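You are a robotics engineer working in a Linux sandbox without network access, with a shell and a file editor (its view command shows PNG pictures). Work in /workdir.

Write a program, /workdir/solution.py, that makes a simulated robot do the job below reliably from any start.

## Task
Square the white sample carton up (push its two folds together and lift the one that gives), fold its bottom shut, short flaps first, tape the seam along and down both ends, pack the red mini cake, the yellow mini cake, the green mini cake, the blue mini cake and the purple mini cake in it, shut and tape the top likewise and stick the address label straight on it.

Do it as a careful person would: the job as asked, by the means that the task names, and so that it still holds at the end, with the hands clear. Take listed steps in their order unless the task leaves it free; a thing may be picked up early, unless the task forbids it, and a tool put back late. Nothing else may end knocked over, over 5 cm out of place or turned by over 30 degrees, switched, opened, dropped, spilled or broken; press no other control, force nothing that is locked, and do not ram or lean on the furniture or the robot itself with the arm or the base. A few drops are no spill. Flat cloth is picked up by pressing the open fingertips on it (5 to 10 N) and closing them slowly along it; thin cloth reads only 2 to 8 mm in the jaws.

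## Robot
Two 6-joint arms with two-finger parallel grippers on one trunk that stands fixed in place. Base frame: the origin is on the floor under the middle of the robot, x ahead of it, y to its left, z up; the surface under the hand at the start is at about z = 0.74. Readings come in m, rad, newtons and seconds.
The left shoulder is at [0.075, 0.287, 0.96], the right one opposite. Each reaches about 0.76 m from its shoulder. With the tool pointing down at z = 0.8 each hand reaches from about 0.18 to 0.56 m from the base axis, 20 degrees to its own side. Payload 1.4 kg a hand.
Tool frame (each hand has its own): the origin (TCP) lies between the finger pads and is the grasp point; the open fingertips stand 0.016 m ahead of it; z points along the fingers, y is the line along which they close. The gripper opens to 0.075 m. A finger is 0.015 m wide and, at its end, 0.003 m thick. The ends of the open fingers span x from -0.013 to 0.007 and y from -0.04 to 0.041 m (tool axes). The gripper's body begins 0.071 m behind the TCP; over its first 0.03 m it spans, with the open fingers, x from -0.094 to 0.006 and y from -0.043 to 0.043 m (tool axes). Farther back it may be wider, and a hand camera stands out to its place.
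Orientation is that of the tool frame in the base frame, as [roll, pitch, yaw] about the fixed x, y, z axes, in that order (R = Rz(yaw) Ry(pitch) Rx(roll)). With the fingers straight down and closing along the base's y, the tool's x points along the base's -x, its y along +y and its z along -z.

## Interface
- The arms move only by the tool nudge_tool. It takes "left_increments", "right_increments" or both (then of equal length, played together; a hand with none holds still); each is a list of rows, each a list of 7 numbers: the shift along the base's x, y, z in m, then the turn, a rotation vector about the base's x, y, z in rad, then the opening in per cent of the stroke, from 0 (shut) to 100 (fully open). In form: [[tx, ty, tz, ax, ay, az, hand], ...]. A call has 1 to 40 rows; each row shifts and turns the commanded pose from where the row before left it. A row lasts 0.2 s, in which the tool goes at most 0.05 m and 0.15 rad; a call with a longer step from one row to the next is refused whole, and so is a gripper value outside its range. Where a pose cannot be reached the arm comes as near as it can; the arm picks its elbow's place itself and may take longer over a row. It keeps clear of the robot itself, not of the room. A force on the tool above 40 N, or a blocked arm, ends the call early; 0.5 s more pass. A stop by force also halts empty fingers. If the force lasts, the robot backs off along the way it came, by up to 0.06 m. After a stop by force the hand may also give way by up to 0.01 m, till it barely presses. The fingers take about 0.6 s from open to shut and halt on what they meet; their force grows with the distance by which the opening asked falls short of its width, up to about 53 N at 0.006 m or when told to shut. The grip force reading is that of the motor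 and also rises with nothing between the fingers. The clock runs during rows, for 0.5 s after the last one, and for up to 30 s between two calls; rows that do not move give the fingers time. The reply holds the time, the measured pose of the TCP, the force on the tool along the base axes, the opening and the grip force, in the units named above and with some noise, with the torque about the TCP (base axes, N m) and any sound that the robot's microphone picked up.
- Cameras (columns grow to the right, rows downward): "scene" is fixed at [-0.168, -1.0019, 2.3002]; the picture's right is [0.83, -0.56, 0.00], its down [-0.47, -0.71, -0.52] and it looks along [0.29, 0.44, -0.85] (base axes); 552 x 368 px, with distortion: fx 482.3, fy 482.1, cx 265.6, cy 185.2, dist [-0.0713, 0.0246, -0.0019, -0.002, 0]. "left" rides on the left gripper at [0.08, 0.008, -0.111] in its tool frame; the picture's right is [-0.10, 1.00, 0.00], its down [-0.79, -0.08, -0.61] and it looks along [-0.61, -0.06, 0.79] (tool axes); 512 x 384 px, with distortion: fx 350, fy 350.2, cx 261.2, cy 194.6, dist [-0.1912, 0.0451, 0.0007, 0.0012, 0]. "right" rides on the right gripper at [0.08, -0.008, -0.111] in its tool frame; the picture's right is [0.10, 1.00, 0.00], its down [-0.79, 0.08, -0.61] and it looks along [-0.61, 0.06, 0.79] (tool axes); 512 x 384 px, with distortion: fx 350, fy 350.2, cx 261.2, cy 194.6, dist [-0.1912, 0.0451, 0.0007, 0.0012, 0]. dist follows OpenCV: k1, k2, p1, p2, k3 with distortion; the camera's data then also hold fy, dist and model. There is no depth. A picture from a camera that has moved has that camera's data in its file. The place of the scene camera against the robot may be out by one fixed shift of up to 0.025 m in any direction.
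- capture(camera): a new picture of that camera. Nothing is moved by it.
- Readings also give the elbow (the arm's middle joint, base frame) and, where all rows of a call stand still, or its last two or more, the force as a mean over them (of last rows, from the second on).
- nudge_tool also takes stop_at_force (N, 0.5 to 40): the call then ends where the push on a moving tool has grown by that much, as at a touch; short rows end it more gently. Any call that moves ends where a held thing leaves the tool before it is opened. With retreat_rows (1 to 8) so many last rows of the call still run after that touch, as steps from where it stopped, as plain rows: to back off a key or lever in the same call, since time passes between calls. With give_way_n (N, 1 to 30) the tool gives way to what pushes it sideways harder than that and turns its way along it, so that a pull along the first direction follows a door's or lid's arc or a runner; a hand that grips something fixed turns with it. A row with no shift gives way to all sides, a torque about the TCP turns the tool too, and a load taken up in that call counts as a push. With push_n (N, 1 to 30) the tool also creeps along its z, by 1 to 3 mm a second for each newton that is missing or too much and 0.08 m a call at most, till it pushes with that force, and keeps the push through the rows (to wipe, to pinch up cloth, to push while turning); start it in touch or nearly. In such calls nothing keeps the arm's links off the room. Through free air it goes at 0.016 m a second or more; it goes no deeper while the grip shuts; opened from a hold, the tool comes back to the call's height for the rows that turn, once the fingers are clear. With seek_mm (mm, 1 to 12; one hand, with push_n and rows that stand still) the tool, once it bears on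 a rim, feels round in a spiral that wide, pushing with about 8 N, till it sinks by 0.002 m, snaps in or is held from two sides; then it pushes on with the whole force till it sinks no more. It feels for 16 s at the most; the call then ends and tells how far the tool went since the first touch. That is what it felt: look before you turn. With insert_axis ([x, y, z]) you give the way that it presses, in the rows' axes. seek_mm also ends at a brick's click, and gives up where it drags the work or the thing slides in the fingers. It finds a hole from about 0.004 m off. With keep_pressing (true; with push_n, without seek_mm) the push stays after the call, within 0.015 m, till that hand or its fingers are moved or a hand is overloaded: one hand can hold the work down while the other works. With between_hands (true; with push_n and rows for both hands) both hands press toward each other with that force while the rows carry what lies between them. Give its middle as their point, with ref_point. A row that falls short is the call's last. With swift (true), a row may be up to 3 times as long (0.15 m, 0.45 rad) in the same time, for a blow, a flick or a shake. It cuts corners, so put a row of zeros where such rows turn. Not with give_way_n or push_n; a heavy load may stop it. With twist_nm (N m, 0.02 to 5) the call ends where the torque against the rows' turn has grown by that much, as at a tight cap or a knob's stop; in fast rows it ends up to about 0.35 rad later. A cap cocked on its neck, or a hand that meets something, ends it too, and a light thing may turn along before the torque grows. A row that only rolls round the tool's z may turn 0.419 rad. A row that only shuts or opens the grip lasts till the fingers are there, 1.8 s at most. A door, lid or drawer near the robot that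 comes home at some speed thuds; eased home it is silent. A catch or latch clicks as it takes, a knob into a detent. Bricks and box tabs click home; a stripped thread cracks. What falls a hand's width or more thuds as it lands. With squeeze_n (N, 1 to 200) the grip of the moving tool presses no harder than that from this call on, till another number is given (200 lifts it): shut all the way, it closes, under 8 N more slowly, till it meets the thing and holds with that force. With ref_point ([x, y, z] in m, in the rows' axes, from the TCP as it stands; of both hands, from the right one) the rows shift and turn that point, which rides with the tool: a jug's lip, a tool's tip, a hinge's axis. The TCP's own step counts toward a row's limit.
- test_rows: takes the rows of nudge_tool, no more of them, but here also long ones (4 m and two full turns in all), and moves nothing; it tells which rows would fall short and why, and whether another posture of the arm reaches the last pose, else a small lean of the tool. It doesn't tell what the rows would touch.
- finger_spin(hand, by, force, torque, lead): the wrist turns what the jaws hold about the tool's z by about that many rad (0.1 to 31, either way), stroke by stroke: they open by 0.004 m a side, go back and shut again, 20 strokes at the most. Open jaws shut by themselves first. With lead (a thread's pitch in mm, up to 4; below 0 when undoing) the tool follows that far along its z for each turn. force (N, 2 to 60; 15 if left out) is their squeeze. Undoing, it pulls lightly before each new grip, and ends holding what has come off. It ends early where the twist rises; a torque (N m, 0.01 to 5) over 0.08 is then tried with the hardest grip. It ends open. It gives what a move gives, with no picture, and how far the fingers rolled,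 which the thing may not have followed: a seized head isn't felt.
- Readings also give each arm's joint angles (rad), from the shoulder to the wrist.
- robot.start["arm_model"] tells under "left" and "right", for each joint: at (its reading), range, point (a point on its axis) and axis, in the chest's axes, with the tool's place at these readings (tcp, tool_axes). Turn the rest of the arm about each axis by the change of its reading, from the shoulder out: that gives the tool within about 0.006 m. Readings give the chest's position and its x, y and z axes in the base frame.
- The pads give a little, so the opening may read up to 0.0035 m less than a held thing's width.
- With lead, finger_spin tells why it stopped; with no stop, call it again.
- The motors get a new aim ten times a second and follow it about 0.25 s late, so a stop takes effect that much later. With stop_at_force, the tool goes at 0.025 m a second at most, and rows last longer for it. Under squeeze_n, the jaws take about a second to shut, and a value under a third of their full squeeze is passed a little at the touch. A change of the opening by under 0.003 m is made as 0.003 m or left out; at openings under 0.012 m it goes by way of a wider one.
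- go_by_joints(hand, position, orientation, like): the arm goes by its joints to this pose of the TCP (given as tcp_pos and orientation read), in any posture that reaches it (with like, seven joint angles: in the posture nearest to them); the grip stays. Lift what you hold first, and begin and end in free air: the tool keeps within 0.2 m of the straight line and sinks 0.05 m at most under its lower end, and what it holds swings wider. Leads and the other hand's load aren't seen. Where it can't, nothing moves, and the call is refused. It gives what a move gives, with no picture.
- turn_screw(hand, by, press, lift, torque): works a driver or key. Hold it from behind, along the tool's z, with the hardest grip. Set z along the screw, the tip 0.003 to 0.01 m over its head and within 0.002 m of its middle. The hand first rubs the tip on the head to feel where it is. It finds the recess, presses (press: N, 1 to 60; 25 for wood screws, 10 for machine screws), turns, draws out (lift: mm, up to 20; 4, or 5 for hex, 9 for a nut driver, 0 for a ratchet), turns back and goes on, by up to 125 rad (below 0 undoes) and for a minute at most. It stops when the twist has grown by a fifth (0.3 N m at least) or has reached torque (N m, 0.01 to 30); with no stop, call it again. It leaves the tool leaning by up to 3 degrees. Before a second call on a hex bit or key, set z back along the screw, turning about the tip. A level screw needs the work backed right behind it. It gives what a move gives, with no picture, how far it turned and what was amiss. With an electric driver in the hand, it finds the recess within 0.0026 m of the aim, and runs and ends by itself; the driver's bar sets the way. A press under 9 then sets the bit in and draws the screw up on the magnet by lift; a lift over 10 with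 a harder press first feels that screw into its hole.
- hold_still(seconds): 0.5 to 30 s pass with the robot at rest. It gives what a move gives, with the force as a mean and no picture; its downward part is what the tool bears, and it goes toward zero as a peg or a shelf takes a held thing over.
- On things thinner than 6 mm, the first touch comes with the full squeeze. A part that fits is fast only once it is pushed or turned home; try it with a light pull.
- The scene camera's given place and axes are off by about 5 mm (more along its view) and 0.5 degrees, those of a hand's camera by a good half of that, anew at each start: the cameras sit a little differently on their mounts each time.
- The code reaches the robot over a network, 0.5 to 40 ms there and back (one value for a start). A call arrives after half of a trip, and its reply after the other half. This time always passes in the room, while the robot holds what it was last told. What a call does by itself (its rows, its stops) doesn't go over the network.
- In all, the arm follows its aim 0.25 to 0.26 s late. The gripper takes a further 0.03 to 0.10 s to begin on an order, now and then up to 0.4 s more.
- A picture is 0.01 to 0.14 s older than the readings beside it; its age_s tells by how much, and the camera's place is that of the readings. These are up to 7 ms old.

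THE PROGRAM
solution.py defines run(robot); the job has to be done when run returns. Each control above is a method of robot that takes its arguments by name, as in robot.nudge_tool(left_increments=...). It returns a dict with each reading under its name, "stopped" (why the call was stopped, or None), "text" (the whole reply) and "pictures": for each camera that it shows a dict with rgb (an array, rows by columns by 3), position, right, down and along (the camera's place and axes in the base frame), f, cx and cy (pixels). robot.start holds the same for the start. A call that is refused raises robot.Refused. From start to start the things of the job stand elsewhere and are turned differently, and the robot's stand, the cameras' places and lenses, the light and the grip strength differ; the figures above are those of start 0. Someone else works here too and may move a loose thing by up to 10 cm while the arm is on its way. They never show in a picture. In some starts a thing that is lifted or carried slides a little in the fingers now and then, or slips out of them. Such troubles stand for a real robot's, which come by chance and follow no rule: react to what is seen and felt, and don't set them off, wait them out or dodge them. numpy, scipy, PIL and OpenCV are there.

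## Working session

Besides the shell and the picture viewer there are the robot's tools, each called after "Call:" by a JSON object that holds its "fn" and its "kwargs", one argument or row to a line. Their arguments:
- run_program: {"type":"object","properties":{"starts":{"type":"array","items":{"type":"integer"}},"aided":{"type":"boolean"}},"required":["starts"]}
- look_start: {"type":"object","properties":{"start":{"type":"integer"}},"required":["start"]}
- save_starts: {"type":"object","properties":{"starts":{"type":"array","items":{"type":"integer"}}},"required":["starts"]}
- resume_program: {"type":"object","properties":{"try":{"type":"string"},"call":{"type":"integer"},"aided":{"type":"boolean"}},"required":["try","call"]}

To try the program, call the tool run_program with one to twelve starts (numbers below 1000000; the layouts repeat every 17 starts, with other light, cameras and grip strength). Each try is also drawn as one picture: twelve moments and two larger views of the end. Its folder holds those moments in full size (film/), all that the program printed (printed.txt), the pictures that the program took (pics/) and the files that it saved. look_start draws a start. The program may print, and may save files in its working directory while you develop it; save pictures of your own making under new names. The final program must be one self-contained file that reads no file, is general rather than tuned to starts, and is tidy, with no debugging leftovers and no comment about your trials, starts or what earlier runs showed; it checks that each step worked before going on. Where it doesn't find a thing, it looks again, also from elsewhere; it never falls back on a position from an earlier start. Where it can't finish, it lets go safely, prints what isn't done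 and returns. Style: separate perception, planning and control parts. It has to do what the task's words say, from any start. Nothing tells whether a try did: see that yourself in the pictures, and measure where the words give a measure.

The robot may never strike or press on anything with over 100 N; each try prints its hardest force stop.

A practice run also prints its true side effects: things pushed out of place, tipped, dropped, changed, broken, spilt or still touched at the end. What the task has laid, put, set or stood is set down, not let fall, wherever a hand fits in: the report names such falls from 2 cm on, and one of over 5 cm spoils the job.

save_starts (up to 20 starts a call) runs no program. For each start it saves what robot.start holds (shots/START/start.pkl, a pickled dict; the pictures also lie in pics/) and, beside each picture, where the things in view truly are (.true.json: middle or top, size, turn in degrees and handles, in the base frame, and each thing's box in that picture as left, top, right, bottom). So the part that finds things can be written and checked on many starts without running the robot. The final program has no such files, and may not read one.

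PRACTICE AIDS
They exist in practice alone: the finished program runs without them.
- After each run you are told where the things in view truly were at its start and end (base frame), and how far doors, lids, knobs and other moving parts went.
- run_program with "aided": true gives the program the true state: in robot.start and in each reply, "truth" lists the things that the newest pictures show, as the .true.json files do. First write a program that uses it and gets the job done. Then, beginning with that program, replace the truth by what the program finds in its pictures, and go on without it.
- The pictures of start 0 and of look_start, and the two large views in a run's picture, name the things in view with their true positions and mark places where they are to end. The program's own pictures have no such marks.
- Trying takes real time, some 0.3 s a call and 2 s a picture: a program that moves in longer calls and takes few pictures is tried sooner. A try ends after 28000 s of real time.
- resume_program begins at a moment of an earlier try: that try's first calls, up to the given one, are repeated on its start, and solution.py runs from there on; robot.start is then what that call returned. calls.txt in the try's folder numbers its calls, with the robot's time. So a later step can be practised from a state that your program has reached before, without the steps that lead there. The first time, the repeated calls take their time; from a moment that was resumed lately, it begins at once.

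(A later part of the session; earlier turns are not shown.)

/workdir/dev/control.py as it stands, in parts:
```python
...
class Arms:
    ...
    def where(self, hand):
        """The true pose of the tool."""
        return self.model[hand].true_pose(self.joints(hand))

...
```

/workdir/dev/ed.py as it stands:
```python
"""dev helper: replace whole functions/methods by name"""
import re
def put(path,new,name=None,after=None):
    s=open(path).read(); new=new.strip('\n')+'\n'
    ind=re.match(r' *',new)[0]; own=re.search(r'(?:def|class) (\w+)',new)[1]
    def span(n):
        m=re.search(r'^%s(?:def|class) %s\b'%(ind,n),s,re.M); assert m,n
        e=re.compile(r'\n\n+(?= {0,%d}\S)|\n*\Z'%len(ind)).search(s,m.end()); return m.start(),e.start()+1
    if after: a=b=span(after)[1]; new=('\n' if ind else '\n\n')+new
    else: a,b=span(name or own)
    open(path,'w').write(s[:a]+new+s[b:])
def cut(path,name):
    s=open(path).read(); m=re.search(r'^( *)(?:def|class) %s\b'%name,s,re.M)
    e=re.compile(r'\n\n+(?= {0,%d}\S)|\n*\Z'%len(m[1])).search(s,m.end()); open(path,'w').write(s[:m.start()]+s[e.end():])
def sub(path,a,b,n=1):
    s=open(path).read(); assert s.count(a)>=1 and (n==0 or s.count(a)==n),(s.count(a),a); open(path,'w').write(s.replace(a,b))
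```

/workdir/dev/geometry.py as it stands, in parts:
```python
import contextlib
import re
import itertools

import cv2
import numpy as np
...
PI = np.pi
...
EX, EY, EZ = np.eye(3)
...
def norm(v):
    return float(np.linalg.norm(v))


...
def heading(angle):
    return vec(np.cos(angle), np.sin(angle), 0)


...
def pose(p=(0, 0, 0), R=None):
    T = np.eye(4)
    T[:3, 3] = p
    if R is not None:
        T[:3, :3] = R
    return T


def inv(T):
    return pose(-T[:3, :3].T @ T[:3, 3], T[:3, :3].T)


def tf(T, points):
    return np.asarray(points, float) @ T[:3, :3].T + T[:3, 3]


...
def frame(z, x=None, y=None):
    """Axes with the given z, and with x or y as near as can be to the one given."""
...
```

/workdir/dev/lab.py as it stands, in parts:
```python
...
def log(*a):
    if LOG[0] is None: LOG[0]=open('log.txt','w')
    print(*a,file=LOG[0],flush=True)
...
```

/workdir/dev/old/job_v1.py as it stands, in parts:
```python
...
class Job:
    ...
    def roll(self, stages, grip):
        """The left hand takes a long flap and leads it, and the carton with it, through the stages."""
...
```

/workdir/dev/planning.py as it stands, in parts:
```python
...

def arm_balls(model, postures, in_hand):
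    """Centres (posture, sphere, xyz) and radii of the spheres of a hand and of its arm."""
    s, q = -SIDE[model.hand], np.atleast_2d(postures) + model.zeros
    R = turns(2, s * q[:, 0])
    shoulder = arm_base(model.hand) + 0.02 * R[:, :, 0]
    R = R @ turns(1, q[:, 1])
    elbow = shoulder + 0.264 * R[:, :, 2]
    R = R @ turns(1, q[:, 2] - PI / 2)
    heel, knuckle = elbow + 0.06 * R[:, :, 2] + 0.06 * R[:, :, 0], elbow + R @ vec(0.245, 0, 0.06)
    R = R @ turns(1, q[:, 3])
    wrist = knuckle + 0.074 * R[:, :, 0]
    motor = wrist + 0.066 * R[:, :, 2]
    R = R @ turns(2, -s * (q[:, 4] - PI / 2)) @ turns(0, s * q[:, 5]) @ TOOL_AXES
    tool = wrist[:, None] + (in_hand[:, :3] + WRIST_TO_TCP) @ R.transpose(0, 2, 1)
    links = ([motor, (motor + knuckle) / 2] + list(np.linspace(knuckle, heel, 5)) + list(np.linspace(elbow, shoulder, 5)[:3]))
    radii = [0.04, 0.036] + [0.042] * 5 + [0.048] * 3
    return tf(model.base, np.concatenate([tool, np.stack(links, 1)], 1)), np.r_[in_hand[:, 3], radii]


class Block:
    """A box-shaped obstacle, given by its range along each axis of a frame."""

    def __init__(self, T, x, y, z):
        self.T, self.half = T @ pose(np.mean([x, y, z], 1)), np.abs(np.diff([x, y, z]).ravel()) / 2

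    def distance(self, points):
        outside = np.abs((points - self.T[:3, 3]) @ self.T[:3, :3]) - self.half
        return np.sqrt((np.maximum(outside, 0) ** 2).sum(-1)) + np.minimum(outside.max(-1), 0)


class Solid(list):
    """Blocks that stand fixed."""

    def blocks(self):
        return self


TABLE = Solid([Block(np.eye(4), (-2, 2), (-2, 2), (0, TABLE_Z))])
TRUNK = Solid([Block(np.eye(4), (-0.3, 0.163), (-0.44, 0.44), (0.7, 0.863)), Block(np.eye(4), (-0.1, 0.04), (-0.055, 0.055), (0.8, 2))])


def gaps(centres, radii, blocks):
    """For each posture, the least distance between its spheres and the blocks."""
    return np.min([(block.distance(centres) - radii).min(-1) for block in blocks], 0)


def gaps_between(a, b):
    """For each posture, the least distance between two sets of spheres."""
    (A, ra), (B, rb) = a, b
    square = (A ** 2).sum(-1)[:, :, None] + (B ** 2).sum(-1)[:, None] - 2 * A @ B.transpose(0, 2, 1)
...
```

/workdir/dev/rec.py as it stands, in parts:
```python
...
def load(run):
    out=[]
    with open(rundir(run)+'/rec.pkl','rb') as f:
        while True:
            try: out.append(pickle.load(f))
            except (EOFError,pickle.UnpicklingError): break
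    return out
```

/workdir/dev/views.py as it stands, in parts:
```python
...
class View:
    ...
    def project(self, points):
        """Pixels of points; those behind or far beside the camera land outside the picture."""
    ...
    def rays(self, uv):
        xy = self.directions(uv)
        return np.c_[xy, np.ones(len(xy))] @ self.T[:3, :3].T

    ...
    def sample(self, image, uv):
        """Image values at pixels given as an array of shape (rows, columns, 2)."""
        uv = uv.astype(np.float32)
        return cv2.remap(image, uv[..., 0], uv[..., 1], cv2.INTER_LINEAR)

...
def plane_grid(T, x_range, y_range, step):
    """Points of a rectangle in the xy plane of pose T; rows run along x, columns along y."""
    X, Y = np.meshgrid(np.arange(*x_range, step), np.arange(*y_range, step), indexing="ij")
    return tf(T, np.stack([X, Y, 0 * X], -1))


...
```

View /workdir/tmp/m.png

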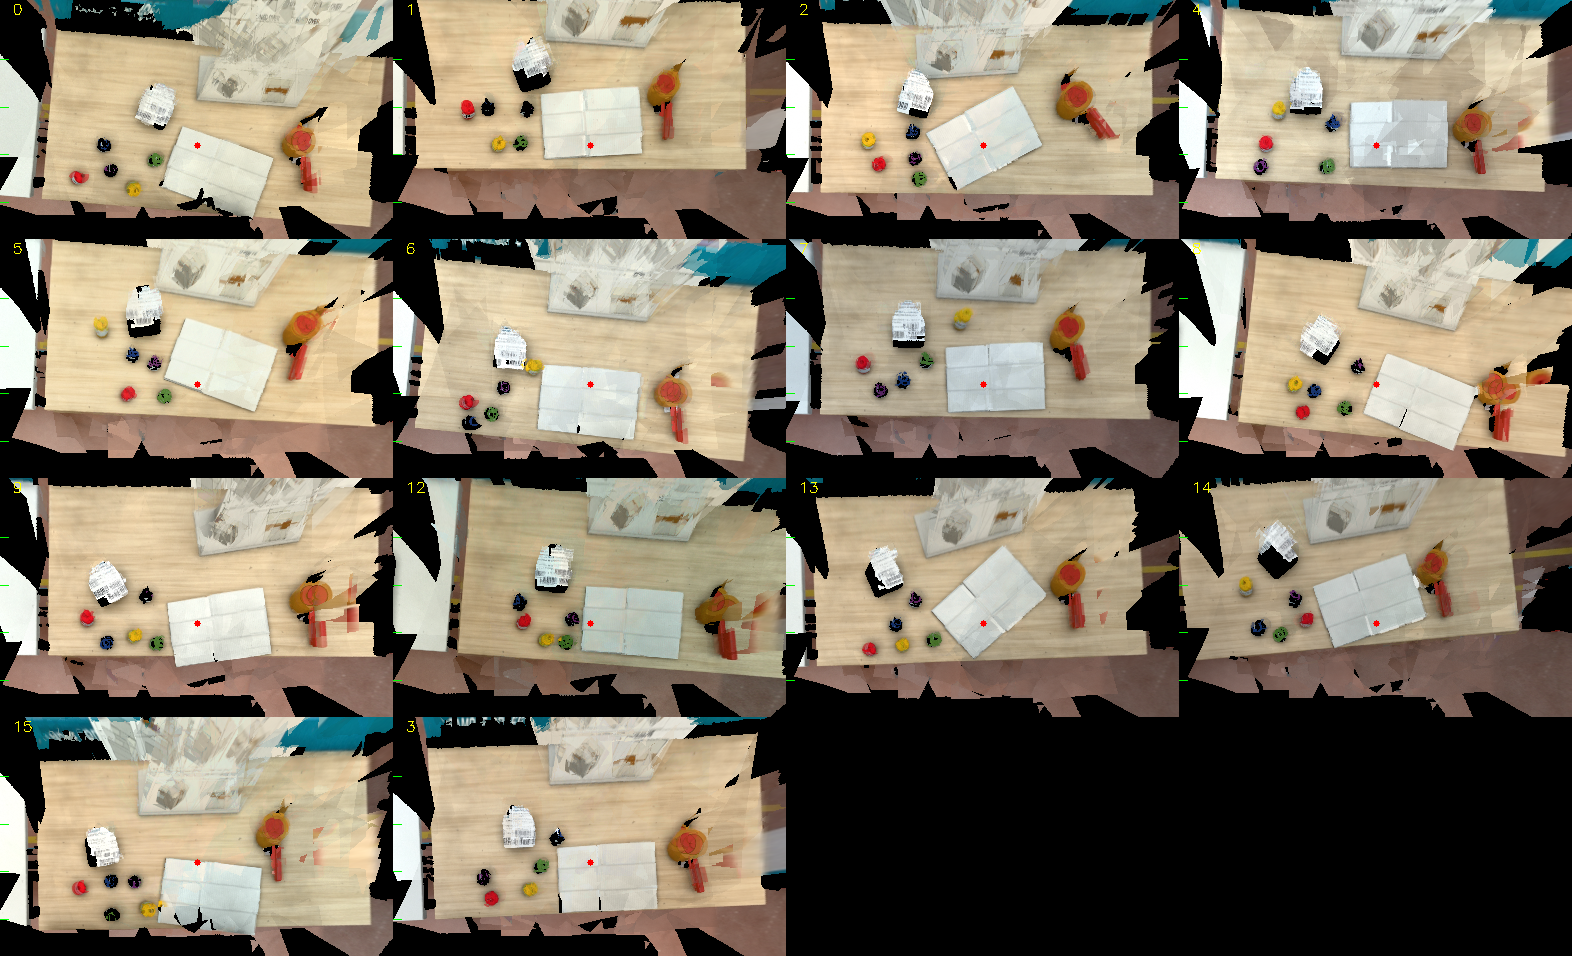

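```bash
cd /workdir/dev && cat > /tmp/c3.py <<'EOF'
from drive import *
def hit(b,eye,rays):
    o=(eye-b.T[:3,3])@b.T[:3,:3]; d=rays@b.T[:3,:3]+1e-12; a,c=(-b.half-o)/d,(b.half-o)/d
    n,f=np.minimum(a,c).max(-1),np.maximum(a,c).min(-1); return np.where((n<=f)&(n>0),n,np.inf)
W={'left':vec(219,223,220),'right':vec(209,206,193)}
ims=[]
for g in ('046_start3/see_159*','049_start3/see_170*','054_start3/see_254*','062_start3/see_382*','062_start3/see_527*'):
    d=pickle.load(open(glob.glob('/workdir/runs/'+g)[0],'rb'))
    for v in d['views'][1:]:
        r=cv2.GaussianBlur(v.rgb.astype(np.float32),(0,0),1)/W[v.hand]; L=np.log(r+.04); w=L[...,0]-L[...,2]
        m=cv2.applyColorMap(np.clip((w+.1)/.6*255,0,255).astype(np.uint8),cv2.COLORMAP_JET)
        uv=np.stack(np.meshgrid(np.arange(0,512,2),np.arange(0,384,2)),-1); rays=v.rays(uv.reshape(-1,2)); rays/=np.linalg.norm(rays,axis=1)[:,None]
        C=np.concatenate([a[0][0] for a in d['arms']])-v.eye; R=np.concatenate([a[1] for a in d['arms']]); D=np.linalg.norm(C,axis=1); k=D>R+.02
        hid=((rays@C[k].T)>np.sqrt(D[k]**2-(R[k]+.003)**2)).any(1).reshape(192,256); hid=cv2.resize(hid.astype(np.uint8),(512,384))>0
        im=v.rgb[...,::-1].copy(); im[hid,2]=160; m[hid&(r.max(2)<.55)]=0
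        ims+=[cv2.resize(x,None,fx=.75,fy=.75) for x in (im,m)]
cv2.imwrite('/workdir/tmp/m.png',np.vstack([np.hstack(ims[i:i+4]) for i in range(0,len(ims),4)]))
EOF
./py /tmp/c3.py
```

```text
(no output)
```

View /workdir/tmp/m.png

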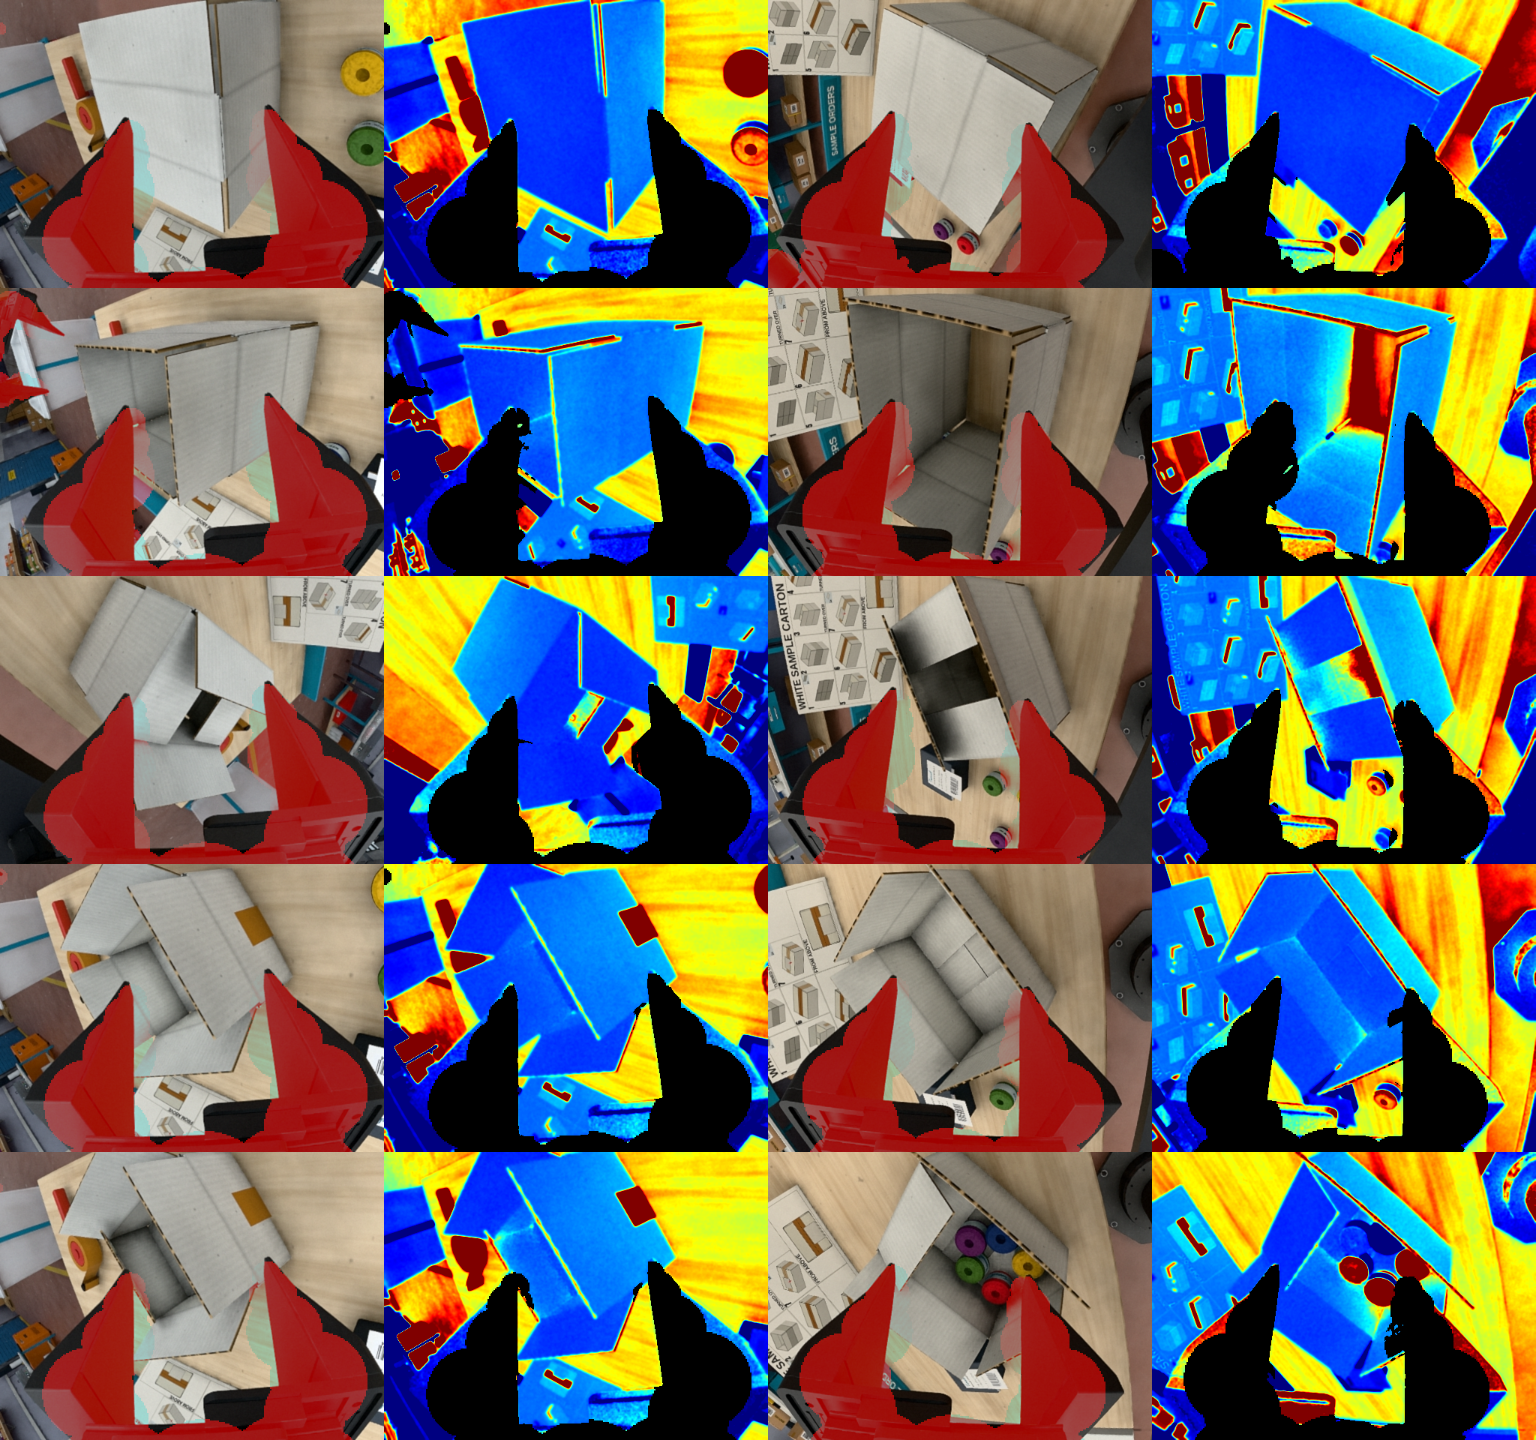

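```bash
cd /workdir/dev && cat > /tmp/e2.py <<'EOF'
from ed import *
put('planning.py','''class Block:
    """A box-shaped solid, given by its range along each axis of a frame."""

    def __init__(self, T, x, y, z, colour=None):
        self.T, self.colour = T @ pose((sum(x) / 2, sum(y) / 2, sum(z) / 2)), colour
        self.half = np.abs([x[1] - x[0], y[1] - y[0], z[1] - z[0]]) / 2

    def local(self, points):
        return (points - self.T[:3, 3]) @ self.T[:3, :3]

    def outside(self, local):
        return np.abs(local) - self.half

    def distance(self, points):
        outside = self.outside(self.local(points))
        return np.sqrt((np.maximum(outside, 0) ** 2).sum(-1)) + np.minimum(outside.max(-1), 0)

    def crossings(self, eye, rays):
        middle, half = -eye[:, None] / rays, self.half[:, None] / np.abs(rays)
        return (middle - half).max(0), (middle + half).min(0)

    def hit(self, eye, rays):
        """After how many of its lengths each ray from the eye meets the solid."""
        first, last = self.crossings(self.local(eye), self.T[:3, :3].T @ rays.T + 1e-12)
        return np.where((first < last) & (first > 0), first, np.inf)

    def edges(self):
        """Pieces of the edges, by (piece, end, xyz)."""
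        return tf(self.T, box_edges(*self.half.round(5)))
''')
put('planning.py','''@functools.lru_cache(None)
def box_edges(*half):
    pieces = []
    for axis, a, b in itertools.product(range(3), (-1, 1), (-1, 1)):
        marks = [np.roll([place, a, b], axis) * half for place in np.linspace(-1, 1, round(half[axis] / 0.014) + 1)]
        pieces += zip(marks, marks[1:])
    return np.array(pieces)
''',after='arm_balls')
put('planning.py','''class Drum(Block):
    """A cylinder about the z axis of a frame."""

    def __init__(self, T, radius, z, colour=None):
        super().__init__(T, (-radius, radius), (-radius, radius), z, colour)

    def outside(self, local):
        return np.stack([np.hypot(local[..., 0], local[..., 1]), np.abs(local[..., 2])], -1) - self.half[1:]

    def crossings(self, eye, rays):
        first, last = super().crossings(eye, rays)
        square = rays[0] ** 2 + rays[1] ** 2
        middle = -eye[:2] @ rays[:2] / square
        half = np.sqrt(np.maximum(middle ** 2 + (self.half[0] ** 2 - eye[:2] @ eye[:2]) / square, 0))
        return np.maximum(first, middle - half), np.minimum(last, middle + half)

    def edges(self):
        rim = np.array([[heading(k * PI / 7), heading((k + 1) * PI / 7)] for k in range(14)])
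        return tf(self.T, np.concatenate([rim + EZ, rim - EZ]) * self.half)
''',after='Block')
sub('geometry.py','import contextlib\nimport re\nimport itertools\n','import contextlib\nimport functools\nimport itertools\nimport re\n')
EOF
./py /tmp/e2.py; cat > /tmp/c4.py <<'EOF'
from drive import *
d=pickle.load(open(glob.glob('/workdir/runs/067_start18/see_052*')[0],'rb'))
for k,t in d['raw'].items():
    if 'flap' not in k and 'wall' not in k: print(k,{a:(np.round(b,3) if not isinstance(b,(str,dict,list)) else b) for a,b in t.items() if a not in('box','n','name')})
ims=[]
for g,T,z,r in (('062_start3/see_422*',np.eye(4),.04,.05),('064_start3/see_619*',pose(Gun.MIDDLE),.017,.17),('064_start3/see_619*',pose(Gun.MIDDLE),.026,.17),('064_start3/see_670*',pose((.015,0,0)),0,.1),('045_start15/see_073*',pose(Gun.MIDDLE),.017,.17),('062_start3/see_441*',np.eye(4),.04,.05)):
    d=pickle.load(open(glob.glob('/workdir/runs/'+g)[0],'rb')); v=d['views'][0]
    G=plane_grid(d['true'].T@T@pose(z*EZ),(-r,r),(-r,r),r/250)[:500,:500]; im=v.sample(v.rgb,v.project(G))[...,::-1].copy()
    step=.01 if r<.06 else .02
    for a in np.arange(-20,21)*step:
        for ax in (0,1):
            p=int((a-T[ax,3]+r)/r*250)
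            if 0<=p<500:
                if ax==0: im[p,::6]=(255,255,0) if abs(a)>1e-6 else (0,255,0)
                else: im[::6,p]=(255,255,0) if abs(a)>1e-6 else (0,255,0)
    ims.append(im); print(tf(inv(d['true'].T),v.eye))
cv2.imwrite('/workdir/tmp/m.png',np.vstack([np.hstack(ims[i:i+3]) for i in range(0,len(ims),3)]))
EOF
./py /tmp/c4.py | cut -c1-260
```

```text
carton {'centre': [0.523, -0.15, 0.742], 'size': [0.24, 0.101, 0.004], 'yaw': (-87.0), 'tilt': (0), 'foot_top_z': [0.74, 0.743]}
mini cake {'centre': [0.588, 0.034, 0.76], 'size': [0.055, 0.055, 0.04], 'yaw': (-5.0), 'tilt': (0), 'foot_top_z': [0.74, 0.78]}
inside {'top': [0.479, -0.153, 0.828], 'size': [0.228, 0.158], 'yaw': (-87.0)}
address label {'centre': [0.712, 0.004, 0.815], 'size': [0.076, 0.114, 0.0], 'yaw': (-69.0), 'tilt': (0), 'foot_top_z': [0.814, 0.816]}
label feeder {'centre': [0.736, 0.013, 0.777], 'size': [0.12, 0.118, 0.075], 'yaw': (-69.0), 'tilt': (0), 'foot_top_z': [0.74, 0.815]}
red tape gun {'centre': [0.611, -0.531, 0.769], 'size': [0.307, 0.125, 0.058], 'yaw': (-3.0), 'tilt': (0), 'foot_top_z': [0.74, 0.798], 'handles': [[0.516, -0.543, 0.769]]}
[-0.1   -0.007  0.189]
[-0.35   0.014  0.295]
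[-0.35   0.014  0.295]
[-0.148  0.186  0.224]
[-0.303 -0.018  0.321]
[-0.118 -0.004  0.17 ]
```

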